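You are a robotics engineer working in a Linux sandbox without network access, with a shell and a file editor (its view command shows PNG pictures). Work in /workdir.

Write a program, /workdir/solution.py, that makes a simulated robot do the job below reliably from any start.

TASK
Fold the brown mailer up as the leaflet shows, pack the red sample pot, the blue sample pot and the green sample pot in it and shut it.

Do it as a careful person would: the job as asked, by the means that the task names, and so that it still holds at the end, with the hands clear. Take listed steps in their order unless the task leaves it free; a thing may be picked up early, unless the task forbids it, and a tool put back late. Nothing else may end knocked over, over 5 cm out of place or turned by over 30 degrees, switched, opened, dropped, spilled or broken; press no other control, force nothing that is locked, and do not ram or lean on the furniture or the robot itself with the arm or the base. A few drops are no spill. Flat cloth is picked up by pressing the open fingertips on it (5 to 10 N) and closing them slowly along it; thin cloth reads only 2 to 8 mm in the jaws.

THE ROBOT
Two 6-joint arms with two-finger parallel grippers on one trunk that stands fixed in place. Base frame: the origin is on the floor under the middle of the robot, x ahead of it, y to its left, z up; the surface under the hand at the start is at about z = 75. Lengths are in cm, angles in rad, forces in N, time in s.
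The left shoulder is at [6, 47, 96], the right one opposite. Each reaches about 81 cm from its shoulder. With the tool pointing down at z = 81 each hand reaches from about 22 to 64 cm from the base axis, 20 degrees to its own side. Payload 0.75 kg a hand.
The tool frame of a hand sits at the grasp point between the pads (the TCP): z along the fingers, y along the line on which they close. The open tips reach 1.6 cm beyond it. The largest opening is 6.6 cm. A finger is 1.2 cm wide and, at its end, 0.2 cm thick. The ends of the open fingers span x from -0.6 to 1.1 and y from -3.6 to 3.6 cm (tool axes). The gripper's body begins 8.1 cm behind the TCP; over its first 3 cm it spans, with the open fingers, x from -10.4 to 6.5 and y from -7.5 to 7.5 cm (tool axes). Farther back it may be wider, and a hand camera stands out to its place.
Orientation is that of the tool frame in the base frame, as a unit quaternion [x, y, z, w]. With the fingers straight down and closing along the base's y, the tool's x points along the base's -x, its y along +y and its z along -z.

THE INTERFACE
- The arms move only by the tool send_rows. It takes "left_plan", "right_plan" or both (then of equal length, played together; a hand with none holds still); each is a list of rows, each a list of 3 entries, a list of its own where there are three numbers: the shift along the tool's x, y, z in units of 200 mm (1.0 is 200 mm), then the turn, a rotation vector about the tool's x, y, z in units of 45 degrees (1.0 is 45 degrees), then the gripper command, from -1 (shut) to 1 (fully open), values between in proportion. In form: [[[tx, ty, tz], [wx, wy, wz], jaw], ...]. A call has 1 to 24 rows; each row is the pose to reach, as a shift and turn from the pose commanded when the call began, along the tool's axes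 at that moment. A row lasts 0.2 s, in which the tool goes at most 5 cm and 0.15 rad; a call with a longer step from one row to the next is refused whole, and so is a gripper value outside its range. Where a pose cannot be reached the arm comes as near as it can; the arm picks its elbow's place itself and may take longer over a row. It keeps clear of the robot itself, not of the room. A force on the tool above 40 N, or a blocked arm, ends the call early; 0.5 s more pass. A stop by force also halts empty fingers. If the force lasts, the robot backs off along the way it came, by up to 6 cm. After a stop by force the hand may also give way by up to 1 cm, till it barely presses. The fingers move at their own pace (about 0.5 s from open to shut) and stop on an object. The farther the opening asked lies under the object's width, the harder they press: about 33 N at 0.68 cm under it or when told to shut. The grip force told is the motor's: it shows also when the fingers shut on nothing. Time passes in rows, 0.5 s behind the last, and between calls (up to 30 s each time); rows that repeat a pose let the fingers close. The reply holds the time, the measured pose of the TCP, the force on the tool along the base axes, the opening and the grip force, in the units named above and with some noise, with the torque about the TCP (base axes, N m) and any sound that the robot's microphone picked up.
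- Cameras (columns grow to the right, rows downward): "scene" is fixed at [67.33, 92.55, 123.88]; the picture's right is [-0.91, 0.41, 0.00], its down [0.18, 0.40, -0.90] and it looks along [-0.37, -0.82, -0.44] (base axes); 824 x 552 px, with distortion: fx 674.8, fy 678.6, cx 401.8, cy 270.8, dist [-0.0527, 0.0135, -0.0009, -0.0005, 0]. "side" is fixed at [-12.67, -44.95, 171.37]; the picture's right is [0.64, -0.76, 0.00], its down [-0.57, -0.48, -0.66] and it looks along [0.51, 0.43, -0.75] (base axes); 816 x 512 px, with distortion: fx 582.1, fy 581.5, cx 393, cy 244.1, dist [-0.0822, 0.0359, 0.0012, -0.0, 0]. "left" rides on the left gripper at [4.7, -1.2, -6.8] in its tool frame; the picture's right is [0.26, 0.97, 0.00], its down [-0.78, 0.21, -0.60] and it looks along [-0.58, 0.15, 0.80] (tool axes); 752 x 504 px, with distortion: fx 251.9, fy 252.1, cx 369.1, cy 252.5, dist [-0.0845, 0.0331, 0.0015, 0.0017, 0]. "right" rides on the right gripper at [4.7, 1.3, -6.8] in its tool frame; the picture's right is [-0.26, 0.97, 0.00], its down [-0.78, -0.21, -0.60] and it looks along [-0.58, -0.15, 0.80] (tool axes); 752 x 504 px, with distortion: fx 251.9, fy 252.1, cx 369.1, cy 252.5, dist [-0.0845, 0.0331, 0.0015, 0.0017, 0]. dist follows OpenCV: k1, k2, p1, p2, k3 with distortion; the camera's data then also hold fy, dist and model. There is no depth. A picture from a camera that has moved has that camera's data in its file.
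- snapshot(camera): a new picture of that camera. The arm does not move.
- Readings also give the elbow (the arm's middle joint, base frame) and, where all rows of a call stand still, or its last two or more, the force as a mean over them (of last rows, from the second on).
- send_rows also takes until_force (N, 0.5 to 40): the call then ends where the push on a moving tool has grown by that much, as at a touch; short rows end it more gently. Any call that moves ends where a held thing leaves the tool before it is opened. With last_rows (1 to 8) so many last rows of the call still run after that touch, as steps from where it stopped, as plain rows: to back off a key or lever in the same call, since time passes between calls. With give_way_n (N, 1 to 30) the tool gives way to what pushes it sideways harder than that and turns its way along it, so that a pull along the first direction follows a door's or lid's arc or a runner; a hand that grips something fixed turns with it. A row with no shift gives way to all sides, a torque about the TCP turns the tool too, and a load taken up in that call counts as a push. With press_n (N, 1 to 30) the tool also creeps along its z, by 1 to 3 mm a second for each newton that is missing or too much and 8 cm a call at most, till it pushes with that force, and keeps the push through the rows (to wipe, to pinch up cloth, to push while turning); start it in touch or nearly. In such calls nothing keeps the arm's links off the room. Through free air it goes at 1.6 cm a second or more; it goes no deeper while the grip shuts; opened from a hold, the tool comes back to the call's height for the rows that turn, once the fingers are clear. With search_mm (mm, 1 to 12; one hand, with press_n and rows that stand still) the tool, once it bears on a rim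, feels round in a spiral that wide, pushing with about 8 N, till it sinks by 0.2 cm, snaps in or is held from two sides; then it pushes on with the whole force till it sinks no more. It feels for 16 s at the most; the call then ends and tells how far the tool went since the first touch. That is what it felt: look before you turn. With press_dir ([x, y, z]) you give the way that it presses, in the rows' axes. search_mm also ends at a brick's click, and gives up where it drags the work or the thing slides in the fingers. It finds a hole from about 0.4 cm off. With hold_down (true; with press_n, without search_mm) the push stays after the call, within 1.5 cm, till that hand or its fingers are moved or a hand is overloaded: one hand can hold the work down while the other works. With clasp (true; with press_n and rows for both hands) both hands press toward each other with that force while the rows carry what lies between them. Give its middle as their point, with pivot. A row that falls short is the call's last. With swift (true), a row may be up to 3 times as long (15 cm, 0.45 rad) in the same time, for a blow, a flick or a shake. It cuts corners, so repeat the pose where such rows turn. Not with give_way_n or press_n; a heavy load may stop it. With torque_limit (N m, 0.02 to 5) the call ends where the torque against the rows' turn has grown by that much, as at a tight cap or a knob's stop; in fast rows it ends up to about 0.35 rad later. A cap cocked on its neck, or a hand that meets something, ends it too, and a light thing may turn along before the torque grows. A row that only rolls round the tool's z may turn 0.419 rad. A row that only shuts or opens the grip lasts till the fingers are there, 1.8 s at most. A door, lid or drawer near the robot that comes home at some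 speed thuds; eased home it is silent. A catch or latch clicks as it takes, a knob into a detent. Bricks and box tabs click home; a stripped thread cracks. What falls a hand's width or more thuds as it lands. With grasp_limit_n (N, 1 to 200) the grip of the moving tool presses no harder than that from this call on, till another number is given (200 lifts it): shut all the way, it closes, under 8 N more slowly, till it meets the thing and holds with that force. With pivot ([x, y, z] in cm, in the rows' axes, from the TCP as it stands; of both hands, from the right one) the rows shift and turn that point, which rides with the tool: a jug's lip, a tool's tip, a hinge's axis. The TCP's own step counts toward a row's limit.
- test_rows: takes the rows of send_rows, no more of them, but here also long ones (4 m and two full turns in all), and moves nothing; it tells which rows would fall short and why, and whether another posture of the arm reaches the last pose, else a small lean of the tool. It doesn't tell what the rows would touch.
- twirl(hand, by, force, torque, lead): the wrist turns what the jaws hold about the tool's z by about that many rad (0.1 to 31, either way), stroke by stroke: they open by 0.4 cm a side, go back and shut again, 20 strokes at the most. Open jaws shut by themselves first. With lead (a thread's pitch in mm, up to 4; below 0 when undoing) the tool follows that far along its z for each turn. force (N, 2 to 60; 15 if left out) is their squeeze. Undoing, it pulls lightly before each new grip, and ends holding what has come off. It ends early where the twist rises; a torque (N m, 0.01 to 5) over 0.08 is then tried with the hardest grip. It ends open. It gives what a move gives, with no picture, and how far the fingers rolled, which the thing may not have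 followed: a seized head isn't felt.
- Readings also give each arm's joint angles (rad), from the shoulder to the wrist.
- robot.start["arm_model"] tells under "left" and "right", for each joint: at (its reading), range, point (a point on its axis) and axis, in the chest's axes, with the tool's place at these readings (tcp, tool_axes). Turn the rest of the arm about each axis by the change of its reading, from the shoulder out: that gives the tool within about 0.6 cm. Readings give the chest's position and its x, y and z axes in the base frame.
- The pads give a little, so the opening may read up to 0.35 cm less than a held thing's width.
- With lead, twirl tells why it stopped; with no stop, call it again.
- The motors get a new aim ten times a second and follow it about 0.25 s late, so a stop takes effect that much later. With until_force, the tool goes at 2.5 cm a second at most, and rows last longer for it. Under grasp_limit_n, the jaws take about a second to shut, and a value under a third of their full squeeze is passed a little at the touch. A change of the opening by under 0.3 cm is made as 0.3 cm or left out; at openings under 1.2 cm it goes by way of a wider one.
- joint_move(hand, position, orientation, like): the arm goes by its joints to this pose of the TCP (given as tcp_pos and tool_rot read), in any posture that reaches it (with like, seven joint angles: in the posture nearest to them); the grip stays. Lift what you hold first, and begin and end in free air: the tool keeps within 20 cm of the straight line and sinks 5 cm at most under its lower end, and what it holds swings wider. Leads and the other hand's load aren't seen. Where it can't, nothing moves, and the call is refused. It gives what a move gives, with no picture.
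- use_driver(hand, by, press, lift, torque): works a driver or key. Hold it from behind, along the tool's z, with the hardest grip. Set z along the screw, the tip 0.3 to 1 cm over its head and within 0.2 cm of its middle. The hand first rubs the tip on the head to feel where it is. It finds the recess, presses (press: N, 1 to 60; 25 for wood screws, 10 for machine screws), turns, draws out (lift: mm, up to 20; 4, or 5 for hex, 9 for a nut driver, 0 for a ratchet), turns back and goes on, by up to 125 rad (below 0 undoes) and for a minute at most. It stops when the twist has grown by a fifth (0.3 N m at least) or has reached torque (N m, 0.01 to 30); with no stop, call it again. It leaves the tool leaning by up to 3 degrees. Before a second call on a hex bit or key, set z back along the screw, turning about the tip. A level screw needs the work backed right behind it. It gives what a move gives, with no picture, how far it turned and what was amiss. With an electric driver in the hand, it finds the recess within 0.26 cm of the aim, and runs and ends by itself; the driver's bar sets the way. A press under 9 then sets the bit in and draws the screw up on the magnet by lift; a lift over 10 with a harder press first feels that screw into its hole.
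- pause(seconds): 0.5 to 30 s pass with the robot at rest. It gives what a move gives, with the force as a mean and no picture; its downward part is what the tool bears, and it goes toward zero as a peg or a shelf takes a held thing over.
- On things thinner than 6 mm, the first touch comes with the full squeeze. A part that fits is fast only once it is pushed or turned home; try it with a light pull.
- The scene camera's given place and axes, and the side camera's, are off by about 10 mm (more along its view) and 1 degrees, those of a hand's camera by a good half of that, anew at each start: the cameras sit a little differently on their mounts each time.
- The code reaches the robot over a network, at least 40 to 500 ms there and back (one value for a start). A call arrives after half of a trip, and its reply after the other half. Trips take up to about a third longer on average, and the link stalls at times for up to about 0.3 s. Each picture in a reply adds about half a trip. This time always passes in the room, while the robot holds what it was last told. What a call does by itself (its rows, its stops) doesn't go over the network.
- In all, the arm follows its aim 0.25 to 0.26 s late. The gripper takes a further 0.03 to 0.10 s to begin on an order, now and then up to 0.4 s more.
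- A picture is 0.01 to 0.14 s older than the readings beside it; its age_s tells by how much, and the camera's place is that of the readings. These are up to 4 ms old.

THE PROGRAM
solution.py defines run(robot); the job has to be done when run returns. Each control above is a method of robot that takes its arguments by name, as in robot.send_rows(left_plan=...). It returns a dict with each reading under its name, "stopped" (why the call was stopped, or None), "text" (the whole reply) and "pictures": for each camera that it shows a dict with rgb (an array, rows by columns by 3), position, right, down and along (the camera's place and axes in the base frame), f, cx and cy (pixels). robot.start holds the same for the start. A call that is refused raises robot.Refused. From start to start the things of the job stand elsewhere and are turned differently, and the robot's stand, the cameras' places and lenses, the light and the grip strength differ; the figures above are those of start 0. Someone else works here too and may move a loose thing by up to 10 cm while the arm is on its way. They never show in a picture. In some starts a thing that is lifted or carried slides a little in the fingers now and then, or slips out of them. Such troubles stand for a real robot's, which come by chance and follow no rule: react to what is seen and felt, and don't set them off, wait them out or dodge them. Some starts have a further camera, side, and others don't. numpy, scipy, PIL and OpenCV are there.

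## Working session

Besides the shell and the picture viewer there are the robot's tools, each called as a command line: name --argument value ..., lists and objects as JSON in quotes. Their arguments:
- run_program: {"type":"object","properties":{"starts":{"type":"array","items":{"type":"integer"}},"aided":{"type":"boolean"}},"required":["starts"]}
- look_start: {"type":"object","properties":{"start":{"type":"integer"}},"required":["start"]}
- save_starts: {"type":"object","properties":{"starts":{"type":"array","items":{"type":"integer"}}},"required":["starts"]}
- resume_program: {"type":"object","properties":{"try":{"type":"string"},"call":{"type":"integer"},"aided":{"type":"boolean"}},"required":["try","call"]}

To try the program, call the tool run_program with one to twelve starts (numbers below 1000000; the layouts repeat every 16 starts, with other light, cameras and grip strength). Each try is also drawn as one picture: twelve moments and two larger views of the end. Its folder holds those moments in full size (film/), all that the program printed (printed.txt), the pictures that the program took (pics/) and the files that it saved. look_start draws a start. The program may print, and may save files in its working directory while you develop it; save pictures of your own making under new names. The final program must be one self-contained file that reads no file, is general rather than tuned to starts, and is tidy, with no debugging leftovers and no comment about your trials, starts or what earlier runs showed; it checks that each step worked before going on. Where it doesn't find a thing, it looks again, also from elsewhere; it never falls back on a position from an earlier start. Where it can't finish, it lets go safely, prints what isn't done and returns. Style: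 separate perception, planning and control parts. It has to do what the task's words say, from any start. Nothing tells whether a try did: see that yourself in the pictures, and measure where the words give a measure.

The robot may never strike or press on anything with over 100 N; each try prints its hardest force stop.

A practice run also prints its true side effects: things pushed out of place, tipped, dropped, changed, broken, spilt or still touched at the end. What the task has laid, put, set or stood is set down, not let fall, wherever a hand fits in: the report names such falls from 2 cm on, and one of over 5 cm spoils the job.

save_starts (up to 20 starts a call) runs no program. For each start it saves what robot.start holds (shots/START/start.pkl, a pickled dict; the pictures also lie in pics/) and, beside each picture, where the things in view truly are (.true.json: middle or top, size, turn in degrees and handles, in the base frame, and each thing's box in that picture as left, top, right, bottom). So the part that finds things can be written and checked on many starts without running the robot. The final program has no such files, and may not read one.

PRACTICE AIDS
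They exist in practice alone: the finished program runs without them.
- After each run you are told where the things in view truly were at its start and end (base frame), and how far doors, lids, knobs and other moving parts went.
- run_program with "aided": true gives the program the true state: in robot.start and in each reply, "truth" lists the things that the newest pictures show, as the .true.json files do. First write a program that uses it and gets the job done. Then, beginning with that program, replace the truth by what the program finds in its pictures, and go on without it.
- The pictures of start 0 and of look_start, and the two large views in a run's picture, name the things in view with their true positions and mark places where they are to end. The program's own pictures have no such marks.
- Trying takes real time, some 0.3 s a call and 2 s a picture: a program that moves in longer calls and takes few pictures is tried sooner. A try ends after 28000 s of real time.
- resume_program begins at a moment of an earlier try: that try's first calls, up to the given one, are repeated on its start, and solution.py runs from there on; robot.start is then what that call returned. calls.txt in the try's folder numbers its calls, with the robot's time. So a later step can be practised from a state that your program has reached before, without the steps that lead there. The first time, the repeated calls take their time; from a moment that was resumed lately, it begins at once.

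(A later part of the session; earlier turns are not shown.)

```bash
cd /workdir && cat src/a_base.py src/b_model.py
```

```text
"""Folds the brown mailer, packs the three sample pots in it and shuts it.

Lengths are in cm, forces in N, and angles in degrees (joint angles in rad).
The parts are: geometry, models, perception, planning, control and the job itself.
"""
import re
from collections import namedtuple
from contextlib import suppress
from copy import copy
from functools import partial

import cv2
import numpy as np
from scipy.optimize import least_squares
from scipy.sparse.csgraph import dijkstra
from scipy.spatial import cKDTree
from scipy.spatial.distance import cdist
from scipy.spatial.transform import Rotation

TABLE = 75.0
UP = np.array([0.0, 0.0, 1.0])
HANDS = ("left", "right")
COLOURS = ("red", "blue", "green")


class Trouble(Exception):
    """A step did not go as planned."""


# ======================================================================================
# Geometry
# ======================================================================================

def unit(v):
    return np.asarray(v, float) / np.linalg.norm(v)


def cos_sin(degrees):
    return np.cos(np.radians(degrees)), np.sin(np.radians(degrees))


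def pose(rotation, position):
    T = np.eye(4)
    T[:3, :3], T[:3, 3] = rotation, position
    return T


def inverse(T):
    return pose(T[:3, :3].T, -T[:3, :3].T @ T[:3, 3])


def apply(T, points):
    return np.asarray(points, float) @ T[:3, :3].T + T[:3, 3]


def shifted(T, shift):
    return pose(T[:3, :3], T[:3, 3] + shift)


def rot_exp(vector):
    return Rotation.from_rotvec(vector).as_matrix()


def rot_log(matrix):
    return Rotation.from_matrix(matrix).as_rotvec()


def rot_y(rad):
    c, s = np.cos(rad), np.sin(rad)
    return np.array([[c, 0, s], [0, 1.0, 0], [-s, 0, c]])


def rot_z(rad):
    c, s = np.cos(rad), np.sin(rad)
    return np.array([[c, -s, 0], [s, c, 0], [0, 0, 1.0]])


def turn_about(point, axis, degrees):
    """The motion that turns space about an axis through a point."""
    R = rot_exp(np.radians(degrees) * np.asarray(axis, float))
    return pose(R, point - R @ point)


def nudged(T, change):
    """T shifted by change[:3] and turned about its own origin by change[3:]."""
    return pose(rot_exp(change[3:]) @ T[:3, :3], T[:3, 3] + change[:3])


def difference(A, B):
    """The change that nudges B into A."""
    return np.r_[A[:3, 3] - B[:3, 3], rot_log(A[:3, :3] @ B[:3, :3].T)]


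def apart(A, B):
    """Distance (cm) and angle (rad) between two poses."""
    change = difference(A, B)
    return np.linalg.norm(change[:3]), np.linalg.norm(change[3:])


def blend(A, B, share):
    return nudged(A, share * difference(B, A))


def on_table(x, y, heading):
    return pose(rot_z(np.radians(heading)), [x, y, TABLE])


def heading_of(T):
    return np.degrees(np.arctan2(T[1, 0], T[0, 0]))


def spot_of(T):
    return np.r_[T[:2, 3], heading_of(T)]


def set_down(place):
    """The place flat on the table under a tipped or lifted one."""
    return on_table(*spot_of(place))


def leaning(azimuth, lean, roll=0.0):
    """Fingers leaning from straight down toward an azimuth; at roll 0 they close levelly."""
    azimuth, lean, roll = np.radians([azimuth, lean, roll])
    return rot_z(azimuth) @ rot_y(-lean) @ np.diag([-1.0, 1, -1]) @ rot_z(roll)


def fingers_along(direction, closing):
    z = unit(direction)
    y = unit(closing - z * (z @ closing))
    return np.c_[np.cross(y, z), y, z]


def polygon_grid(corners, step):
    """Points that fill a convex polygon."""
    corners = np.array(corners, float)
    low, high = corners.min(0), corners.max(0)
    counts = np.maximum(np.round((high - low) / step), 1).astype(int)
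    axes = [low[i] + (np.arange(counts[i]) + 0.5) * (high[i] - low[i]) / counts[i] for i in (0, 1)]
    grid = np.stack(np.meshgrid(*axes), -1).reshape(-1, 2)
    outline = corners.astype(np.float32)
    return grid[[cv2.pointPolygonTest(outline, tuple(map(float, p)), False) >= 0 for p in grid]]


def at_height(points, z):
    return np.c_[points, np.full(len(points), z)]
# ======================================================================================
# Models: the mailer and the robot
# ======================================================================================
# The mailer's frame lies under the middle of its base: u toward the lid, v to the left.
# A side is +1 (left) or -1 (right); an end is +1 (back, with the lid) or -1 (front).

CARD = 0.3
HALF_DEPTH, HALF_WIDTH, WALL = 5.9, 9.0, 6.3
STRIP_HINGE, STRIP_TOP, INNER_WALL = 9.3, 0.7, 6.1
EAR, LID, TUCK, WING, WING_HINGE = 5.3, 11.45, 5.55, 5.25, 8.25
POT_RADIUS, POT_HEIGHT, BOARD = 1.9, 3.4, 0.5
LABEL = [(14, -6), (22, -6), (22, 6), (14, 6)]
SIDE_NAMES, END_NAMES = {1: "left", -1: "right"}, {1: "back", -1: "front"}

Panel = namedtuple("Panel", "parent hinge axis corners rim along fill")


def ear_name(end, side):
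    return f"{SIDE_NAMES[side]} {END_NAMES[end]} ear"


def part_name(side, part):
    return f"{SIDE_NAMES[side]} {part}"


def make_panel(parent, hinge, outward, corners):
    corners = np.array(corners, float)
    rim, along = [], []
    for a, b in zip(corners, np.roll(corners, -1, 0)):
        count = max(1, round(np.linalg.norm(b - a) / 0.5))
        for i in range(count):
            rim += [[*(a + (b - a) * (i + 0.5) / count), z] for z in (-CARD / 2, CARD / 2)]
            along += [[*unit(b - a), 0]] * 2
    return Panel(parent, np.array([*hinge, 0.0]), np.array([outward[1], -outward[0], 0.0]), corners,
                 np.array(rim), np.array(along), at_height(polygon_grid(corners, 0.9), 0))


def make_panels():
    """The blank as it lies flat; each panel hangs on its parent by a crease."""
    def rectangle(u0, u1, v0, v1):
        return [(u0, v0), (u1, v0), (u1, v1), (u0, v1)]
    ear = [(6.3, 9.0), (11.9, 9.0), (11.9, 11.5), (10.3, 14.3), (6.3, 14.3)]
    wing = [(12.6, 8.25), (22.9, 8.25), (21.2, 13.5), (17.6, 13.55), (16.0, 12.65), (14.6, 11.6), (13.4, 10.1)]
    tuck = [(23.65, -7.7), (27.6, -7.7), (28.7, -7.2), (29.2, -6.2),
            (29.2, 6.2), (28.7, 7.2), (27.6, 7.7), (23.65, 7.7)]
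    panels = {"base": make_panel(None, (0, 0), (1, 0), rectangle(-5.9, 5.9, -9.3, 9.3)),
              "front": make_panel("base", (-5.9, 0), (-1, 0), rectangle(-12.2, -5.9, -9, 9)),
              "back": make_panel("base", (5.9, 0), (1, 0), rectangle(5.9, 12.2, -9, 9)),
              "lid": make_panel("back", (12.2, 0), (1, 0), rectangle(12.2, 23.65, -8.25, 8.25)),
              "tuck": make_panel("lid", (23.65, 0), (1, 0), tuck)}
    for side in SIDE_NAMES:
        outer, top, inner = (part_name(side, part) for part in ("outer", "top", "inner"))
        parts = [(ear_name(end, side), END_NAMES[end], 9.0, np.multiply(ear, (end, 1))) for end in END_NAMES]
        parts += [(part_name(side, "wing"), "lid", 8.25, wing),
                  (outer, "base", 9.3, rectangle(-6.05, 6.05, 9.3, 15.6)),
                  (top, outer, 15.6, rectangle(-5.45, 5.45, 15.6, 16.3)),
                  (inner, top, 16.3, rectangle(-5.45, 5.45, 16.3, 22.4))]
        for name, parent, hinge, corners in parts:
            panels[name] = make_panel(parent, (0, hinge * side), (0, side), np.multiply(corners, (1, side)))
    return panels


PANELS = make_panels()


def carried_by(hinge, name):
    """Whether a panel moves with a crease."""
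    return name is not None and (name == hinge or carried_by(hinge, PANELS[name].parent))


class Mailer:
    """Where the mailer stands and how far each crease is folded."""

    def __init__(self, place, angles=None):
        self.place = place
        self.angles = {name: 0.0 for name in PANELS} | (angles or {})
        self.frames = {"base": place @ pose(np.eye(3), UP * CARD / 2)}
        for name, panel in PANELS.items():
            if panel.parent:
                self.frames[name] = self.frames[panel.parent] @ turn_about(panel.hinge, panel.axis, self.angles[name])

    def placed(self, place):
        return Mailer(place, self.angles)

    def folded(self, angles):
        return Mailer(self.place, self.angles | angles)

    def carrying(self, name, angles):
        """The place at which a mailer with other angles has this panel where it is now."""
        return self.frames[name] @ inverse(self.folded(angles).frames[name]) @ self.place

    def points(self, names=PANELS, rims=True):
        """Points all over the named panels."""
        return np.vstack([apply(self.frames[name], np.vstack([PANELS[name].fill, PANELS[name].rim[::2]]) if rims
                                else PANELS[name].fill) for name in names])

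    def point(self, *local):
        return apply(self.place, local)

    def direction(self, *local):
        return self.place[:3, :3] @ local

    def strip(self, side):
        """How far the outer and the inner wall on this side have turned from flat."""
        outer, top, inner = (self.angles[part_name(side, part)] for part in ("outer", "top", "inner"))
        return outer, outer + top + inner

    def rolled(self, side):
        outer, inner = self.strip(side)
        return outer > 82 and inner > 255


def crease_moment(angle, length):
    """The moment (N cm) that a crease of this length takes to fold it so far."""
    return 2.2 * length * np.radians(min(angle, 0.4 * angle + 7.2))


def strip_shape(side, outer, inner):
    """The creases of a side strip whose outer and inner walls have turned by these angles from flat."""
    top = np.interp(inner - outer, [0, 28, 100, 180], [0, 26, 40, 90])
    return {part_name(side, "outer"): outer, part_name(side, "top"): top, part_name(side, "inner"): inner - outer - top}


def tray_shape():
    """The creases once the four walls stand and are locked."""
    shape = {"front": 90, "back": 90, "lid": 0}
    for side in SIDE_NAMES:
        shape |= strip_shape(side, 90, 270) | {ear_name(end, side): 90 for end in END_NAMES}
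    return shape


def lying_flat(angles):
    """The creases of the strips that only the table has bent."""
    return {name: 0 for side in SIDE_NAMES if angles[part_name(side, "outer")] < 15 for name in strip_shape(side, 0, 0)}


# Poses of a hand are those of its tip frame: the tool's axes, midway between the fingertips.
TIP = pose(np.eye(3), [0.44, 0.0, 1.6])
OPEN = 6.6
JOINTS = [0, 1, 3, 4, 5, 6]
BENT_ELBOW, BENT_WRIST = 0.75, 0.3
PLATFORM_FRONT, PLATFORM_TOP = 18.0, 83.3


class Arm:
    """Kinematics of one arm, from its joint angles to its tip frame."""
    UPPER, FORE, HAND = np.array([5.955, 0, 30.0]), 30.0, 19.97
    TIGHTEST_ELBOW = 2.72

    def __init__(self, start, name):
        model = start["arm_model"][name]
        self.shoulder = np.array(model["point"][1]) + np.round(start["chest position"], 1)
        self.sense = model["axis"][0][2]
        self.limits = np.array(model["range"])[JOINTS]
        self.limits[2, 1] = min(self.limits[2, 1], self.TIGHTEST_ELBOW)

    def chain(self, q):
        """The tip frame, and a point on each joint's axis and that axis."""
        R0 = rot_z(self.sense * q[0])
        R1 = R0 @ rot_y(q[1])
        R2 = R1 @ rot_y(q[2])
        R3 = R2 @ rot_z(self.sense * q[3])
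        R4 = R3 @ rot_y(q[4])
        R5 = R4 @ rot_z(self.sense * q[5])
        elbow = self.shoulder + R1 @ self.UPPER
        wrist = elbow + R2[:, 2] * self.FORE
        axes = [self.sense * UP, R0[:, 1], R1[:, 1], self.sense * R2[:, 2], R3[:, 1], self.sense * R4[:, 2]]
        return (pose(R5, wrist + R5[:, 2] * self.HAND) @ TIP,
                np.array([self.shoulder, self.shoulder, elbow, wrist, wrist, wrist]), np.array(axes))

    def forward(self, q):
        return self.chain(q)[0]

    def room(self, q):
        """How far the joints are from their nearest limit."""
        return np.minimum(q - self.limits[:, 0], self.limits[:, 1] - q).min()

    def postures(self, T):
        """The elbow-up joint angles that give this tip frame."""
        reach = apply(T, -TIP[:3, 3] - UP * self.HAND) - self.shoulder
        upper, crook = np.linalg.norm(self.UPPER), np.arctan2(self.UPPER[0], self.UPPER[2])
        cosine = (reach @ reach - upper ** 2 - self.FORE ** 2) / (2 * upper * self.FORE)
        if abs(cosine) >= 1:
            return []
        yaw, bend = np.arctan2(reach[1], reach[0]), np.arccos(cosine)
        lift = (np.arctan2(np.hypot(*reach[:2]), reach[2]) - crook
                - np.arctan2(self.FORE * np.sin(bend), upper + self.FORE * cosine))
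        W = (rot_z(yaw) @ rot_y(lift + bend + crook)).T @ T[:3, :3]
        return [np.array([self.sense * yaw, lift, bend + crook, self.sense * np.arctan2(k * W[1, 2], k * W[0, 2]),
                          k * np.arccos(np.clip(W[2, 2], -1, 1)), self.sense * np.arctan2(k * W[2, 1], -k * W[2, 0])])
                for k in (1, -1)]

    def balls(self, q, width):
        """Spheres (x, y, z, radius) that cover the gripper and the arm's links."""
        T, points, _ = self.chain(q)
        links = np.vstack([np.linspace(points[3], points[2], 9)[1:], np.linspace(points[2], points[1], 7)[1:-1]])
        return np.vstack([gripper_balls(T, width), at_height(links, 3.2)])

    def extent(self, q):
        """How far ahead, and how far from the robot's axis, the gripper reaches."""
        x, y, _ = apply(self.forward(q), GRIPPER[:, :3]).T
        return np.array([(x + GRIPPER[:, 3]).max(), (np.hypot(x, y) + GRIPPER[:, 3]).max()])


def make_gripper():
    """Spheres in the tip frame: x, y, z, radius, and the finger they ride on (0 for the body)."""
    balls = []
    for finger in (1, -1):
        for back in (0.4, 1.2, 2.2, 3.4, 4.8, 6.3, 7.8):
            half = 0.1 + min(back, 6.8) * 0.17
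            spread = 0.6 + min(back, 6.8) * 0.35 - half
            for x in [0] if back < 1 else [-spread, spread] if back < 3 else [-spread, 0, spread]:
                balls.append([x - 0.06 * back, finger * half, -back, max(half, 0.35), finger])
    balls += [[x, y, -11.2, 1.7, 0] for x in (-2.0, 1.2) for y in np.linspace(-6, 6, 7)]
    balls += [[4.2, y, z, 2.1, 0] for y in (-1.2, 1.2) for z in (-9.8, -11.6)]
    balls += [[-8.4, y, z, 2.5, 0] for y in (-1, 1) for z in (-14.4, -16.1)] + [[-4.9, 0, -14.6, 2, 0]]
    return np.array(balls + [[-0.44, 0, z, 3.6, 0] for z in (-14.6, -18.1, -21.6)])


GRIPPER = make_gripper()
FINGER_BALLS = np.count_nonzero(GRIPPER[:, 4])


def gripper_balls(T, width):
    return np.c_[apply(T, GRIPPER[:, :3] + np.outer(GRIPPER[:, 4], [0, width / 2, 0])), GRIPPER[:, 3]]


def out_of_sight(eye, points, balls):
    """Which points the robot's platform or the spheres hide from the eye."""
    rays, to_balls = points - eye, balls[:, :3] - eye
    lengths = np.linalg.norm(rays, axis=1, keepdims=True)
    along = rays / lengths @ to_balls.T
    behind_balls = ((to_balls ** 2).sum(1) - along ** 2 < balls[:, 3] ** 2) & (along > 0) & (along < lengths)
    at_top = eye[0] + rays[:, 0] * np.clip((PLATFORM_TOP - eye[2]) / (rays[:, 2] + 1e-9), 0, 1)
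    return behind_balls.any(1) | (np.minimum(at_top, points[:, 0]) < PLATFORM_FRONT + 1) & (points[:, 2] < PLATFORM_TOP)
```

```bash
cd /workdir && sed -n 1,330p src/d_plan.py
```

```text
# ======================================================================================
# Planning
# ======================================================================================

# One station of a hand's path: its tip frame, its opening and the force it should give there.
Way = namedtuple("Way", "pose width push", defaults=(OPEN, np.zeros(3)))
# One hand keeps the mailer in one of the holds while the other follows the paths; the unheld ones need no hold.
Work = namedtuple("Work", "holder holds worker paths unheld", defaults=((),))
POT_GRIP, POT_OPENING, POT_LOOSE = 1.8, 5.6, 4.6


def placed(place, ways):
    """Ways given in the mailer's frame, in the base frame."""
    return [Way(place @ way.pose, way.width, place[:3, :3] @ way.push) for way in ways]


def eased(ways):
    return [Way(way.pose, way.width) for way in ways]


def between(a, b, share):
    return Way(blend(a.pose, b.pose, share), a.width + share * (b.width - a.width), a.push + share * (b.push - a.push))


def subdivide(first, ways, step, turn):
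    """The path from first through the ways, in steps no longer than these (cm, rad)."""
    steps = []
    for a, b in zip([first, *ways], ways):
        distance, angle = apart(a.pose, b.pose)
        count = int(max(1, np.ceil(distance / step), np.ceil(angle / turn)))
        steps += [between(a, b, (i + 1) / count) for i in range(count)]
    return steps


def shortest_route(nodes, weights, passable):
    """The cheapest chain of passable links from the first node to the second, or None."""
    nodes = np.array(nodes)
    costs = np.linalg.norm((nodes[:, None] - nodes[None]) * weights, axis=2)
    costs += 0.1 * costs[0, 1] + 1e-6
    checked = set()
    for _ in range(600):
        lengths, before = dijkstra(costs, indices=0, return_predecessors=True)
        if np.isinf(lengths[1]):
            break
        chain = [1]
        while chain[0]:
            chain.insert(0, before[chain[0]])
        for link in zip(chain, chain[1:]):
            if link not in checked and not passable(*nodes[list(link)]):
                costs[link] = costs[link[::-1]] = np.inf
                break
            checked.add(link)
        else:
            return list(nodes[chain[1:]])
    return None


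def level_route(start, goal, gap):
    """Spots (x, y, heading) that lead from start to goal with room to spare, as gap tells it."""
    ends, weights = np.array([start, goal]), np.array([1, 1, 0.35])
    rooms = np.array([gap(end) for end in ends])

    def clear(spot):
        away = np.linalg.norm((ends - spot) * weights, axis=1)
        return gap(spot) > min(2.0, *(rooms + 0.2 * away - 0.4))

    def passable(a, b):
        return all(map(clear, np.linspace(a, b, int(np.linalg.norm((b - a) * weights)) + 2)))

    if passable(*ends):
        return list(ends)
    chance = np.random.default_rng(0)
    for spread in (4, 8):
        nodes = start + (goal - start) * chance.uniform(size=(150, 1)) + chance.normal(size=(150, 3)) * [spread, spread, 12]
        route = shortest_route([*ends, *filter(clear, nodes)], weights, passable)
        if route:
            return [start, *route]
    raise Trouble("no free way over the table")


def halfway(start, goal):
    """A posture near the middle between two in which the wrist is not stretched out."""
    return max((start + (goal - start) * share for share in (0.5, 0.4, 0.6, 0.3, 0.7)),
               key=lambda q: min(abs(q[4]), BENT_WRIST))


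def straight_legs(arm, start, goal):
    """A move of the joints, cut into legs on which the tool swings little from its straight line."""
    path = np.array([apply(arm.forward(q), -TIP[:3, 3]) for q in np.linspace(start, goal, 9)])
    swing = np.linalg.norm(path - np.linspace(path[0], path[-1], 9), axis=1).max()
    if swing < 12 and path[:, 2].min() > min(path[0, 2], path[-1, 2]) - 3 and np.abs(goal - start).max() < 2.2:
        return [goal]
    middle = halfway(start, goal)
    return straight_legs(arm, start, middle) + straight_legs(arm, middle, goal)


def platform_gap(balls):
    x, _, z, r = balls.T
    return (np.hypot(np.maximum(x - PLATFORM_FRONT, 0), np.maximum(z - PLATFORM_TOP, 0)) - r).min()


class Room:
    """What is known to stand on the table, and how the arms keep clear of it."""
    FAR, NEAR, ENOUGH = 67.0, 67.0, 1.5

    def __init__(self, hands):
        self.hands = hands
        self.mailer, self.board, self.pots = None, None, {}

    def other(self, hand):
        return next(h for h in self.hands.values() if h is not hand)

    def fixed_gap(self, balls, fingers=True):
        """How far the spheres are from the table, the robot's platform, the pots and the things beyond them."""
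        x, y, z, r = balls.T
        solid = np.ones(len(r), bool) if fingers else r > 1
        gaps = [(z - r - TABLE)[solid], platform_gap(balls) - 0.5]
        for pot in self.pots.values():
            beside = np.maximum(np.hypot(x - pot[0], y - pot[1]) - POT_RADIUS, 0)
            gaps.append(np.hypot(beside, np.maximum(z - pot[2], 0)) - r)
        edge = -25 if self.board is None else self.board[:, 1].min() - 12
        gaps.append(np.linalg.norm(np.maximum([39 - x, y - edge, z - TABLE - 28], 0), axis=0) - r)
        return min(gap.min() for gap in gaps)

    @staticmethod
    def ball_gap(balls, others):
        return (cdist(balls[:, :3], others[:, :3]) - balls[:, 3:] - others[:, 3]).min()

    def free_gap(self, hand, width, alone=False):
        """A function that tells how far the arm is from everything in a posture; alone, the other arm doesn't count."""
        others, card = self.other(hand).balls(), cKDTree(self.mailer.points())

        def gap(q):
            balls = hand.arm.balls(q, width)
            return min(self.fixed_gap(balls), np.inf if alone else self.ball_gap(balls, others) - 0.5,
                       (card.query(balls[:, :3])[0] - balls[:, 3]).min() - 0.4)
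        return gap

    def route(self, hand, goal, width):
        """Postures that lead the arm to the goal through free air, with as much room to spare as can be had."""
        arm, gap = hand.arm, self.free_gap(hand, width)
        ends = [(arm.forward(q)[:3, 3], gap(q)) for q in (hand.q, goal)]
        farthest = np.max([(self.FAR, self.NEAR), arm.extent(hand.q) + 1, arm.extent(goal) + 1], 0)

        def clear(q, care):
            tip = arm.forward(q)[:3, 3]
            needed = min(4 * care, *(room - 0.3 + 0.2 * care * np.linalg.norm(tip - end) for end, room in ends))
            return gap(q) > needed and np.all(arm.extent(q) < farthest + 5 * (1 - care))

        def passable(a, b, care):
            count = int(np.abs(b - a) @ [55, 50, 45, 14, 22, 12] / 3) + 2
            return all(clear(a + (b - a) * share, care) for share in (np.arange(1, count) * 0.618) % 1)

        if passable(hand.q, goal, 1.0):
            return [goal]
        nodes, chance = [], np.random.default_rng(0)
        for q in (hand.q, goal):
            T = arm.forward(q)
            for rise, back in ((6, 0), (12, 0), (22, 0), (0, 7), (6, 7), (14, 10)):
                nodes += arm.postures(shifted(T, rise * UP - back * T[:3, 2]))
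            for lift, bend in ((0.2, 0.1), (0.5, 0.45), (0.8, 0.7), (1.1, 0.9), (0.8, 0.3), (1.3, 0.7)):
                nodes += [np.r_[q[:3] + [0, -lift, bend], wrist[3:]] for wrist in (hand.q, goal)]
        for spread, care in ((0.5, 1.0), (1.0, 0.85), (1.0, 0.65), (1.5, 0.4)):
            shares = chance.uniform(size=(60, 1))
            nodes += list(hand.q + (goal - hand.q) * shares + [0, -0.25, -0.15, 0, 0, 0]
                          + spread * chance.normal(size=(60, 6)) * [0.3, 0.35, 0.35, 0.5, 0.5, 0.5])
            free = [q for q in nodes if hand.within_limits(q) > 0.05 and abs(q[4]) > BENT_WRIST and clear(q, care)]
            route = shortest_route([hand.q, goal, *free], np.array([2, 2, 2, 1, 1, 0.7]), partial(passable, care=care))
            if route:
                return route
        raise Trouble(f"no free way for the {hand.name} arm")

    def margin(self, hand, ways, q, others, slack=0.0):
        """The least margin (cm) to obstacles and joint limits on a path begun in posture q."""
        least, last, ahead = np.inf, ways[0], [ways[0], *subdivide(ways[0], ways[1:], 5.0, 0.3)]
        while ahead:
            following = hand.posture(ahead[0].pose, q)
            if following is None:
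                return -np.inf
            if np.abs(following - q).max() > 0.6:
                if np.max(np.divide(apart(last.pose, ahead[0].pose), (1.5, 0.09))) < 1:
                    return -np.inf
                ahead.insert(0, between(last, ahead[0], 0.5))
                continue
            q, last = following, ahead.pop(0)
            balls = hand.arm.balls(q, last.width)
            least = min(least, 15 * hand.within_limits(q), 7 * abs(q[4]) - 0.5, 5 * (q[2] - BENT_ELBOW),
                        self.fixed_gap(balls, fingers=False), platform_gap(balls) - slack,
                        self.FAR - np.max(balls[:, 0] + balls[:, 3]),
                        np.inf if others is None else self.ball_gap(balls, others))
        return least

    def best_posture(self, hand, ways, others=None, slack=0.0):
        """The posture in which to begin a path, and the path's margin."""
        options = [(q, self.margin(hand, ways, q, others, slack)) for q in hand.arm.postures(ways[0].pose)]

        def merit(option):
            q, margin = option
            return min(margin, self.ENOUGH) - 0.02 * np.abs(q - hand.q).sum() - 0.3 * max(abs(q[3]), abs(q[5]), 2.1)
        return max(options, key=merit, default=(None, -np.inf))

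    def footprint_gap(self, angles):
        """A function that tells how far the mailer, so folded, is from the other things at any place."""
        local = Mailer(np.eye(4), angles).points()[::2]
        things = [at_height(polygon_grid(self.board, 0.8), TABLE + BOARD)]
        things += [pot + [*np.multiply(cos_sin(a), POT_RADIUS), -z] for pot in self.pots.values()
                   if not self.in_mailer(pot) for a in range(0, 360, 30) for z in (0, 1.5)]
        tree = cKDTree(np.vstack(things))

        def gap(place):
            x, y, z = (points := apply(place, local)).T
            high = z > TABLE + 2
            return min(tree.query(points, distance_upper_bound=6)[0].min() - 0.4, self.FAR + 4 - x.max(),
                       np.min(x[high] - PLATFORM_FRONT, initial=np.inf), x.min() - 12)
        return gap

    def work_margin(self, place, work, hold, needed):
        """The least margin of a piece of work with the mailer at about this place; ends early below needed."""
        taking = [*placed(set_down(place), hold), Way(place @ hold[-1].pose, hold[-1].width)]
        q, least = self.best_posture(work.holder, taking, slack=self.ENOUGH)
        if least < needed:
            return least
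        holding = work.holder.arm.balls(work.holder.posture(place @ hold[-1].pose, q), hold[-1].width)
        for path, others in [*((path, holding) for path in work.paths), *((path, None) for path in work.unheld)]:
            least = min(least, self.best_posture(work.worker, placed(place, path), others, self.ENOUGH)[1])
            if least < needed:
                break
        return least

    def choose_place(self, liked, shape, work, tilt=np.eye(4)):
        """The place and the hold that leave the work enough margin, near the liked (x, y, heading).

        Places where the wrist reaches far out, where unseen things may stand, are shunned."""
        gap = self.footprint_gap(shape)
        wrists = np.array([apply(tilt @ way.pose, -UP * Arm.HAND) for path in work.paths for way in path])

        def cost(spot):
            reach = np.hypot(*apply(on_table(*spot), wrists)[:, :2].T).max()
            return 0.04 * np.linalg.norm((spot - liked) * [1, 1, 0.3]) + 0.1 * np.clip(reach + 5 - self.NEAR, 0, 7)

        spots = [np.add(liked, (dx, dy, turn)) for dx in range(-8, 9, 2) for dy in np.arange(-6, 17, 1.5)
                 for turn in range(-28, 29, 7)]
        here = spot_of(self.mailer.place)
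        ranked = sorted([(cost(here) - 0.3, here), *((cost(spot), spot) for spot in spots)], key=lambda pair: pair[0])
        best = (-np.inf, None, None)
        for spot_cost, spot in ranked:
            needed, place = max(best[0] + spot_cost, 0.3), on_table(*spot) @ tilt
            if needed >= self.ENOUGH:
                break
            free = min(self.ENOUGH, gap(place))
            for hold in work.holds if free > max(needed, 0.8) else []:
                margin = min(free, self.work_margin(place, work, hold, needed))
                if margin > needed:
                    best, needed = (margin - spot_cost, place, hold), margin
        if best[1] is None:
            raise Trouble("no room to work on the mailer")
        return best[1:]

    def slide_route(self, goal):
        """Places through which the mailer slides to the goal without meeting the other things.

        It goes tipped as it is at that end of the way at which it is tipped more."""
        gap, tipped = self.footprint_gap(self.mailer.angles), min(self.mailer.place, goal, key=lambda T: T[2, 2])
        tilt = inverse(set_down(tipped)) @ tipped
        spots = level_route(spot_of(self.mailer.place), spot_of(goal), lambda spot: gap(on_table(*spot) @ tilt))
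        return [on_table(*spot) @ tilt for spot in spots]

    def drag_leg(self, goal):
        """The first places of a slide, as far as the blank may go unwatched: it strays by a share of its way."""
        gap, (start, *places) = self.footprint_gap(self.mailer.angles), self.slide_route(goal)
        steps = [way.pose for way in subdivide(Way(start), [Way(places[0])], 1.0, 0.04)]
        count = next((i for i, place in enumerate(steps) if i > max(3, 3 * gap(place))), len(steps))
        return [start, steps[count - 1]]

    def pot_route(self, hand, goal):
        """Tip poses that take a held pot upright, at its present height, to above the goal."""
        start, free = hand.way.pose, self.free_gap(hand, 2 * POT_RADIUS)

        def tip(spot):
            return pose(rot_z(np.radians(spot[2])) @ start[:3, :3], [*spot[:2], start[2, 3]])

        def gap(spot):
            q = hand.posture(tip(spot), hand.q)
            return -np.inf if q is None or abs(q[4]) < 0.15 else free(q)
        turn = np.degrees(difference(goal, start)[5])
        return [tip(spot) for spot in level_route(np.r_[start[:2, 3], 0], np.r_[goal[:2, 3], turn], gap)]

    def in_mailer(self, point):
        u, v, _ = apply(inverse(self.mailer.place), point)
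        return abs(u) < HALF_DEPTH and abs(v) < HALF_WIDTH

    def packed(self, colour):
        return colour in self.pots and self.in_mailer(self.pots[colour])

    def pot_top(self, point):
        """The middle of the lid of a pot that stands at this point: in the mailer, on the board or on the table."""
        floor = CARD if self.in_mailer([*point[:2], TABLE]) else BOARD if self.depth_in_board(point) > 0 else 0
        return np.array([*point[:2], TABLE + floor + POT_HEIGHT])

    def without(self, *colours):
        """The room as it is once these pots are out of the way."""
        room = copy(self)
        room.pots = {name: pot for name, pot in self.pots.items() if name not in colours}
        return room

    def depth_in_board(self, point):
        return -np.inf if self.board is None else cv2.pointPolygonTest(
            np.float32(self.board), tuple(map(float, point[:2])), True)

    def transfer(self, hand, pot, releases, needed):
        """The path from a grasp of the pot to one of the releases that leaves most margin, if more than needed."""
        gap, best = self.free_gap(hand, POT_OPENING, alone=True), (needed, None)
        for release in releases:
            for turn in (0, -20, 20, -40, 40, -60, -80):
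                grasp = pose(rot_z(np.radians(turn)) @ release[:3, :3], pot - POT_GRIP * UP)
                ways = [Way(shifted(grasp, rise * UP), POT_OPENING) for rise in (6, 0, 8)] + setting_down(release)
                q, margin = self.best_posture(hand, ways)
                if margin > best[0]:
                    margin = min(margin, gap(q), gap(hand.posture(grasp, q)) + 0.3, self.ENOUGH) - 0.002 * abs(turn)
                    best = max(best, (margin, ways), key=lambda option: option[0])
            if best[0] > self.ENOUGH - 0.3:
                break
        return best[1]

    def choose_transfer(self, colour):
        """The hand that moves a pot next, and its path: the left into the mailer, else the right to within its reach."""
        room, (left, right) = self.without(colour), self.hands.values()
        pot, release = self.pots[colour], self.mailer.place @ pot_release(colour)
        for needed in (0.6, 0.1):
            if ways := room.transfer(left, pot, [release], needed - 0.25):
```

```bash
cd /workdir && sed -n 330,616p src/d_plan.py
```

```text
            if ways := room.transfer(left, pot, [release], needed - 0.25):
                return left, ways
            for spot in self.handover_spots():
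                azimuth = np.degrees(np.arctan2(*(spot - right.arm.shoulder)[1::-1]))
                releases = [pose(leaning(azimuth - turn, lean), spot - POT_GRIP * UP)
                            for lean in (5, 18, 30, 42) for turn in (0, 30)]
                if room.transfer(left, spot, [release], needed) and (ways := room.transfer(right, pot, releases, needed)):
                    return right, ways
        raise Trouble(f"no hand gets the {colour} pot to the mailer")

    def handover_spots(self):
        """Free spots for a pot within the reach of both hands, the handiest first."""
        card = cKDTree(self.mailer.points()[:, :2])
        spots = [(x, y) for x in np.arange(26, 49, 2.0) for y in np.arange(-14, 14, 2.0)]
        spots = [spot for spot in spots if abs(self.depth_in_board(spot)) > 3 and card.query(spot)[0] > 5.5
                 and all(np.linalg.norm(pot[:2] - spot) > 7 for pot in self.pots.values())]
        return [self.pot_top(spot) for spot in sorted(spots, key=lambda spot: np.linalg.norm(np.subtract(spot, (33, 1))))]

    def blinds(self, hand, balls):
        """The spheres that may stand before a hand's camera."""
        pots = [[*(pot - UP * POT_HEIGHT / 2), 2.8] for pot in self.pots.values()]
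        return np.vstack([balls[:FINGER_BALLS], self.other(hand).balls(), *pots])

    def viewpoints(self, hand, points, azimuths, leans, distances, count):
        """Free postures from which the hand's camera sees the most of these points."""
        gap, chance, found = self.free_gap(hand, OPEN), np.random.default_rng(0), []
        for _ in range(100 * count):
            sight = leaning(chance.uniform(*sorted(azimuths)), chance.uniform(*leans), chance.uniform(-180, 180))
            R = sight @ rot_y(np.radians(14))
            T = pose(R, points.mean(0) - sight[:, 2] * chance.uniform(*distances) - R @ hand.mount[:3, 3])
            for q in hand.arm.postures(T):
                if (hand.within_limits(q) > 0.08 and abs(q[4]) > BENT_WRIST and hand.arm.extent(q)[1] < self.NEAR
                        and gap(q) > 3.5):
                    x, y, z = apply(inverse(T @ hand.mount), points).T
                    hidden = out_of_sight((T @ hand.mount)[:3, 3], points, self.blinds(hand, hand.arm.balls(q, OPEN)))
                    found.append((np.mean((np.abs(x) < 1.35 * z) & (np.abs(y) < 0.95 * z) & ~hidden), q))
            if len(found) >= 3 * count:
                break
        return [q for _, q in sorted(found, key=lambda pair: -pair[0])[:max(count, len(found) // 3)]]


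def telling_postures(hand, options, target, count):
    """The postures whose pictures of the target tell most about the joints' offsets."""
    def information(q):
        _, points, axes = hand.arm.chain(q)
        J = np.c_[np.cross(axes, target - points), axes].T
        J = np.c_[J, np.eye(6)[:, [0, 1, 5]]] / sigmas_of(0.1, 0.4)[:, None]
        return J.T @ J
    known, chosen = np.diag(np.r_[np.full(6, 400.0), 1e-2, 1e-2, 1.0]), [hand.q]
    for _ in range(count):
        options = [q for q in options if np.abs(q - chosen[-1]).max() > 0.4] or options
        chosen.append(max(options, key=lambda q: np.linalg.slogdet(known + information(q))[1]
                          - 0.05 * np.abs(q - chosen[-1]).sum()))
        known = known + information(chosen[-1])
    return chosen[1:]


# ---- paths, in the mailer's frame

TIPPED = 13


def card_gap(ways, angles):
    """How far the gripper, but for its fingertips, keeps from the mailer's raised panels."""
    card = Mailer(np.eye(4), angles).points()
    tree = cKDTree(np.vstack([card[card[:, 2] > 1], -100 * UP]))
    balls = np.vstack([gripper_balls(way.pose, way.width) for way in ways])
    return (tree.query(balls[:, :3])[0] - balls[:, 3])[balls[:, 3] > 0.6].min() - CARD / 2


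def drag_presses(arm, place):
    """Where two fingertips can turn the blank: on a side strip, whose narrow panels rub the table close to them.

    They stand across the arm, so that its softest joint lets both bear alike."""
    spots = [(np.array([u, v, CARD]), lean) for u, lean in ((0, 0), (-1.8, 0), (1.8, 0), (1.8, -14)) for v in (-15.9, 15.9)]
    shoulder = apply(inverse(place), arm.shoulder)
    return [pose(leaning(np.degrees(np.arctan2(*(spot - shoulder)[1::-1])), lean), spot) for spot, lean in spots]


def dragging(path, press):
    """The steps of fingertips that slide the blank along a path of tip poses (base frame).

    The blank only turns while it slides, so a turn on the spot is made with strokes to and fro."""
    poses = []
    for a, b in zip(path, path[1:]):
        distance, angle = apart(a, b)
        strokes = int(np.ceil(max(0, 35 * angle - distance - 1) / 5))
        count = int(max(distance / 0.7, 10 * strokes, angle / 0.04)) + 1
        for share in np.arange(1, count + 1) / count:
            T = blend(a, b, share)
            poses.append(shifted(T, T[:3, 0] * 1.25 * (1 - np.cos(2 * np.pi * strokes * share))))
    return [Way(T, OPEN, -press * UP) for T in poses]


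def strip_holds():
    """Ways for the right hand to pin the flat right strip down under its open fingertips."""
    return [[Way(pose(leaning(90, lean), [0, -v, z])) for z in (5, CARD)] for v, lean in ((19.5, 24), (20.5, 32))]


def edge_lift(edge, inward, length, angle):
    """The outer finger's pad against a flat flap's edge, once friction has lifted the flap by this angle."""
    R = leaning(np.degrees(np.arctan2(inward[1], inward[0])), 10, -90)
    c, s = cos_sin(angle)
    outward, onward = UP * s - inward * c, UP * c + inward * s
    pad = edge + inward * length + outward * (length - np.interp(angle, [60, 90], [0, 0.5]))
    push = onward * np.interp(angle, [0, 35], [0, 1.5]) - outward * np.interp(angle, [10, 60], [2.5, 1.0])
    return Way(pose(R, pad + R[:, 1] * np.sign(R[2, 1]) * OPEN / 2), OPEN, push)


def ear_lift(end, angle):
    return edge_lift(np.array([8.3 * end, HALF_WIDTH + EAR, 0]), np.array([0, -1.0, 0]), EAR, angle)


def ear_grasp(end, wall, ear, out=0.0, width=0.0):
    """The fingers round the left ear of a wall, with the wall and the ear at these angles."""
    (c, s), (ce, se), (cs, ss) = cos_sin(wall), cos_sin(ear), cos_sin(30)
    up_wall, off_wall = np.array([end * c, 0, s]), np.array([-end * s, 0, c])
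    along_ear = ce * np.array([0, 1.0, 0]) + se * off_wall
    z, x = -cs * along_ear - ss * up_wall, ss * along_ear - cs * up_wall
    tip = np.array([HALF_DEPTH * end, HALF_WIDTH, CARD / 2]) + 2.3 * up_wall + (1.9 + out) * along_ear
    return Way(pose(np.c_[x, np.cross(z, x), z], tip), width)


def wall_swing(end, beyond):
    """Swings a wall by its ear from beyond this angle far over the base, so that it springs back to upright."""
    stations = ((15, 54), (30, 50), (45, 43), (60, 32), (75, 18), (90, 0), (105, -15), (120, -25), (135, -32),
                (150, -36), (165, -38), (175, -39))
    return [ear_grasp(end, wall, ear) for wall, ear in stations if wall > beyond + 5]


def wall_return(end):
    """Brings the wall back upright and leaves its ear a little raised."""
    return [*wall_swing(end, 80)[-2::-1], ear_grasp(end, 90, 30), ear_grasp(end, 90, 15),
            ear_grasp(end, 90, 15, out=7, width=4)]


def tipping(side, angles):
    """The motion that raises one side of the mailer, and the creases that the table bends on the other.

    Ears that still stick out keep the outer wall under them flat."""
    if angles[part_name(-side, "outer")] > 45:
        return turn_about(np.array([0, -side * STRIP_HINGE, 0]), [side, 0, 0], TIPPED), {}
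    return turn_about(np.array([0, -side * (STRIP_HINGE + WALL), 0]), [side, 0, 0], TIPPED), strip_shape(-side, 0, TIPPED)


def approach(way, distance):
    """A way and the one before it, from which the fingers come straight on."""
    return [way._replace(pose=shifted(way.pose, -distance * way.pose[:3, 2]), push=np.zeros(3)), way]


def wall_hold(side, v, lean, roll):
    """The hand on this side takes the front wall between its fingers."""
    return approach(Way(pose(leaning(-90 * side, lean, roll), [-HALF_DEPTH, v, 3.5]), 3.5), 5.5)


def balanced_holds(side):
    """Holds near the line about which the tipped mailer balances."""
    return [wall_hold(side, 0.8, 40, 180), wall_hold(side, 0.8, 35, 0)]


def aside_holds(side):
    """Holds that leave the other side of the mailer free."""
    return [wall_hold(side, v * side, lean, 180) for v, lean in ((3, 35), (3, 42), (4, 24), (5.3, 10))]


def flap_fold(hinge, outward, inward, R, crease):
    """One fingertip pushes a flap over, while the other keeps behind the panel that it hangs on."""
    ways = []
    for angle in range(-40, 141, 15):
        (c, s), radius = cos_sin(angle), np.interp(angle, [95, 140], [4.0, 3.0])
        offset = radius * s + np.interp(angle, [70, 110], [-0.35, 0.2])
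        width = max(1.4, offset + np.interp(angle, [100, 135], [1.2, 0.4]))
        push = crease_moment(max(angle, 0), crease) / radius * (inward * max(c, 0) - outward * s)
        ways.append(Way(pose(R, hinge + outward * radius * c + inward * (offset - width / 2)), width, push))
    return [*approach(ways[0], 5), *ways[1:]]


def ear_fold(end, side, wall, lean=64):
    """Folds an ear in; a wall that leans outward comes upright under the push."""
    foot = np.array([HALF_DEPTH * end, HALF_WIDTH * side, 0])
    ways = flap_fold(foot + 2.7 * UP, np.array([0, side, 0]), np.array([-end, 0, 0]), leaning(-90 * side, lean), crease=5.6)
    return [placed(turn_about(foot, [0, end, 0], np.interp(i, [2, 6], [90 - wall, 0])), [way])[0] for i, way in enumerate(ways)]


def on_inner_wall(side, outer, inner, u, radius):
    """A point on the face of the inner wall that lay on the table, and the way in which it is pushed."""
    frame = Mailer(np.eye(4), strip_shape(side, outer, inner)).frames[part_name(side, "inner")]
    return apply(frame, [u, side * (STRIP_HINGE + WALL + STRIP_TOP + radius), -CARD / 2]), frame[:3, 2]


def strip_raise(side, lean=70):
    """Shut fingers go under a side strip and bend it up over the base."""
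    ways = []
    for outer, inner in ((-6, -6), (8, 10), (20, 27), (35, 48), (50, 70), (65, 92), (78, 112), (90, 132), (92, 155)):
        point, onward = on_inner_wall(side, outer, inner, -1.5, 4.2)
        tip = point - onward * np.interp(inner, [0, 60], [1.8, 0.3])
        ways.append(Way(pose(leaning(-90 * side, lean), tip), 0.0, onward * crease_moment(max(outer, 0), 12) / 10.5))
    return [ways[0]._replace(pose=shifted(ways[0].pose, [0, 4.5 * side, 0.5])), *ways]


def roll_push(side, outer, inner):
    """One fingertip pushes the inner wall over, while the other keeps outside the outer wall.

    At the end it must not press down, for the tabs ride over the base before they find their slots."""
    point, onward = on_inner_wall(side, outer, inner, 1.0, np.interp(inner, [190, 235, 270], [3.1, 4.3, 4.1]))
    point = point - onward * np.interp(inner, [80, 120, 180], [0.8, 0.2, 0])
    beyond = STRIP_HINGE + WALL * cos_sin(outer)[0] + np.interp(inner, [225, 250], [1.0, 0.2])
    width = max(beyond - point[1] * side, 1.4 if inner < 200 else 0)
    inward = np.interp(outer, [50, 90], [0, 2.2]) * np.interp(inner, [205, 230], [1, 0])
    down = np.interp(inner, [110, 190, 230, 255], [0, 3, 2.5, 0])
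    return Way(pose(leaning(0, 20, 180), point + [0, side * width / 2, 0]), width, np.array([0, -side * inward, -down]))


def strip_roll(side, outer=53, inner=80):
    """Rolls a side strip, raised to these angles, over the ears and pinches it till its tabs lock."""
    upright = max(inner + 98 - outer, 135)
    ways = [roll_push(side, *station) for station in np.linspace((outer, inner), (90, upright), 4)]
    ways += [roll_push(side, 90, angle) for angle in (160, 180, 200, 215, 230, 245, 260, 270) if angle > upright + 4]
    away = -on_inner_wall(side, outer, inner, 0, 0)[1]
    return [Way(shifted(ways[0].pose, shift), ways[0].width) for shift in (2 * away + 4 * UP, 1.2 * away)] + ways


def strip_presses(side):
    """Ways for the shut fingertips to get just over the top of a rolled side wall."""
    spot = [0.5, side * (STRIP_HINGE - 0.5), WALL + CARD + 1]
    return [approach(Way(pose(leaning(azimuth, 20, roll), spot), 0.0), 3)
            for azimuth, roll in ((0, 90), (0, -90), (-90 * side, 0), (-90 * side, 180))]


def pot_release(colour):
    """The tip's pose where a pot is set down; the pots stand staggered, so that the fingers have room."""
    u, v, azimuth, lean = {"red": (2.4, -3.2, -15, 24), "blue": (2.4, 3.2, 15, 24), "green": (-1.3, 0, 0, 11)}[colour]
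    return pose(leaning(azimuth, lean, 180), [u, v, CARD + POT_HEIGHT - POT_GRIP])


def setting_down(release):
    return [Way(shifted(release, rise * UP), POT_LOOSE) for rise in (8, 0)]


LID_FOOT = np.array([HALF_DEPTH, 0, WALL + CARD / 2])


def lid_hold(side, lean=75):
    """The hand on this side takes the upright lid between its fingers, past the flat wing."""
    return approach(Way(pose(leaning(-90 * side, lean), LID_FOOT + [0, side * (WING_HINGE - 1.5), 6]), 4.0), 8.5)


def wing_fold(side, lean=72):
    return flap_fold(LID_FOOT + [0, side * WING_HINGE, 6.3], np.array([0, side, 0]), np.array([-1, 0, 0]),
                     leaning(-90 * side, lean), crease=10.3)


def tuck_roll(lean=84):
    """The left hand takes the tuck flap from the side, turns it about its crease and half way back, and leaves."""
    crease = LID_FOOT + LID * UP
    grasp = Way(pose(leaning(-90, lean, 180), crease + [0, 5.8, 2.9]), 4.0)
    turns = [Way(turn_about(crease, [0, -1, 0], angle) @ grasp.pose, 0.0) for angle in (*range(0, 136, 15), 115, 95, 75)]
    return [*approach(grasp, 5), *turns, approach(turns[-1]._replace(width=3.5), 4)[0]]


def corner_pinch(angles, spare=0.0):
    """The fingers over the corner between the lid and the tuck flap; on an upright lid they come from the left."""
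    frames, crease = Mailer(np.eye(4), angles).frames, PANELS["tuck"].hinge
    on_lid, on_tuck = (apply(frames[name], crease + [way, 0, -CARD / 2]) for name, way in (("lid", -3.2), ("tuck", 3.2)))
    middle = (on_lid + on_tuck) / 2
    R = fingers_along(middle - apply(frames["lid"], crease), on_lid - on_tuck)
    R = R @ rot_y(np.radians(np.interp(angles["lid"], [0, 65], [-42, 0])))
    along, across = frames["lid"][:3, 0], frames["lid"][:3, 2]
    push = across * crease_moment(max(angles["lid"], 0), 16.5) / 10 - along * np.interp(angles["lid"], [30, 65], [4, 0])
    return Way(pose(R, middle), min(np.linalg.norm(on_lid - on_tuck) + spare, OPEN), push)


def lid_push(lid, lean, width, force):
    """One fingertip on the lid, the other out in front of it."""
    frame = Mailer(np.eye(4), {"back": 90, "lid": lid}).frames["lid"]
    R, (c, s) = leaning(0, lean, 90), cos_sin(lean)
    pad = apply(frame, PANELS["tuck"].hinge + [-3.2, 0, -CARD / 2])
    return Way(pose(R, pad - np.array([c, 0, s]) * width / 2), width, frame[:3, 2] * force)


def shutting(angles):
    """Pinches the tuck flap in, leads it behind the front wall, lets it go and presses the lid home."""
    over = corner_pinch(angles, spare=1.2)._replace(push=np.zeros(3))
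    ways = [*approach(over, 5), *(corner_pinch(angles | {"tuck": tuck}) for tuck in np.linspace(angles["tuck"], 120, 4))]
    ways += [corner_pinch({"back": np.interp(lid, [0, 30], [angles["back"], 90]), "lid": lid, "tuck": 120})
             for lid in range(10, 71, 10)]
    return ways + [lid_push(*station) for station in ((72, 28, 4.2, 3), (73, 18, 6.2, 3), (80, 15, 6.4, 4), (90, 15, 6.4, 8))]
```

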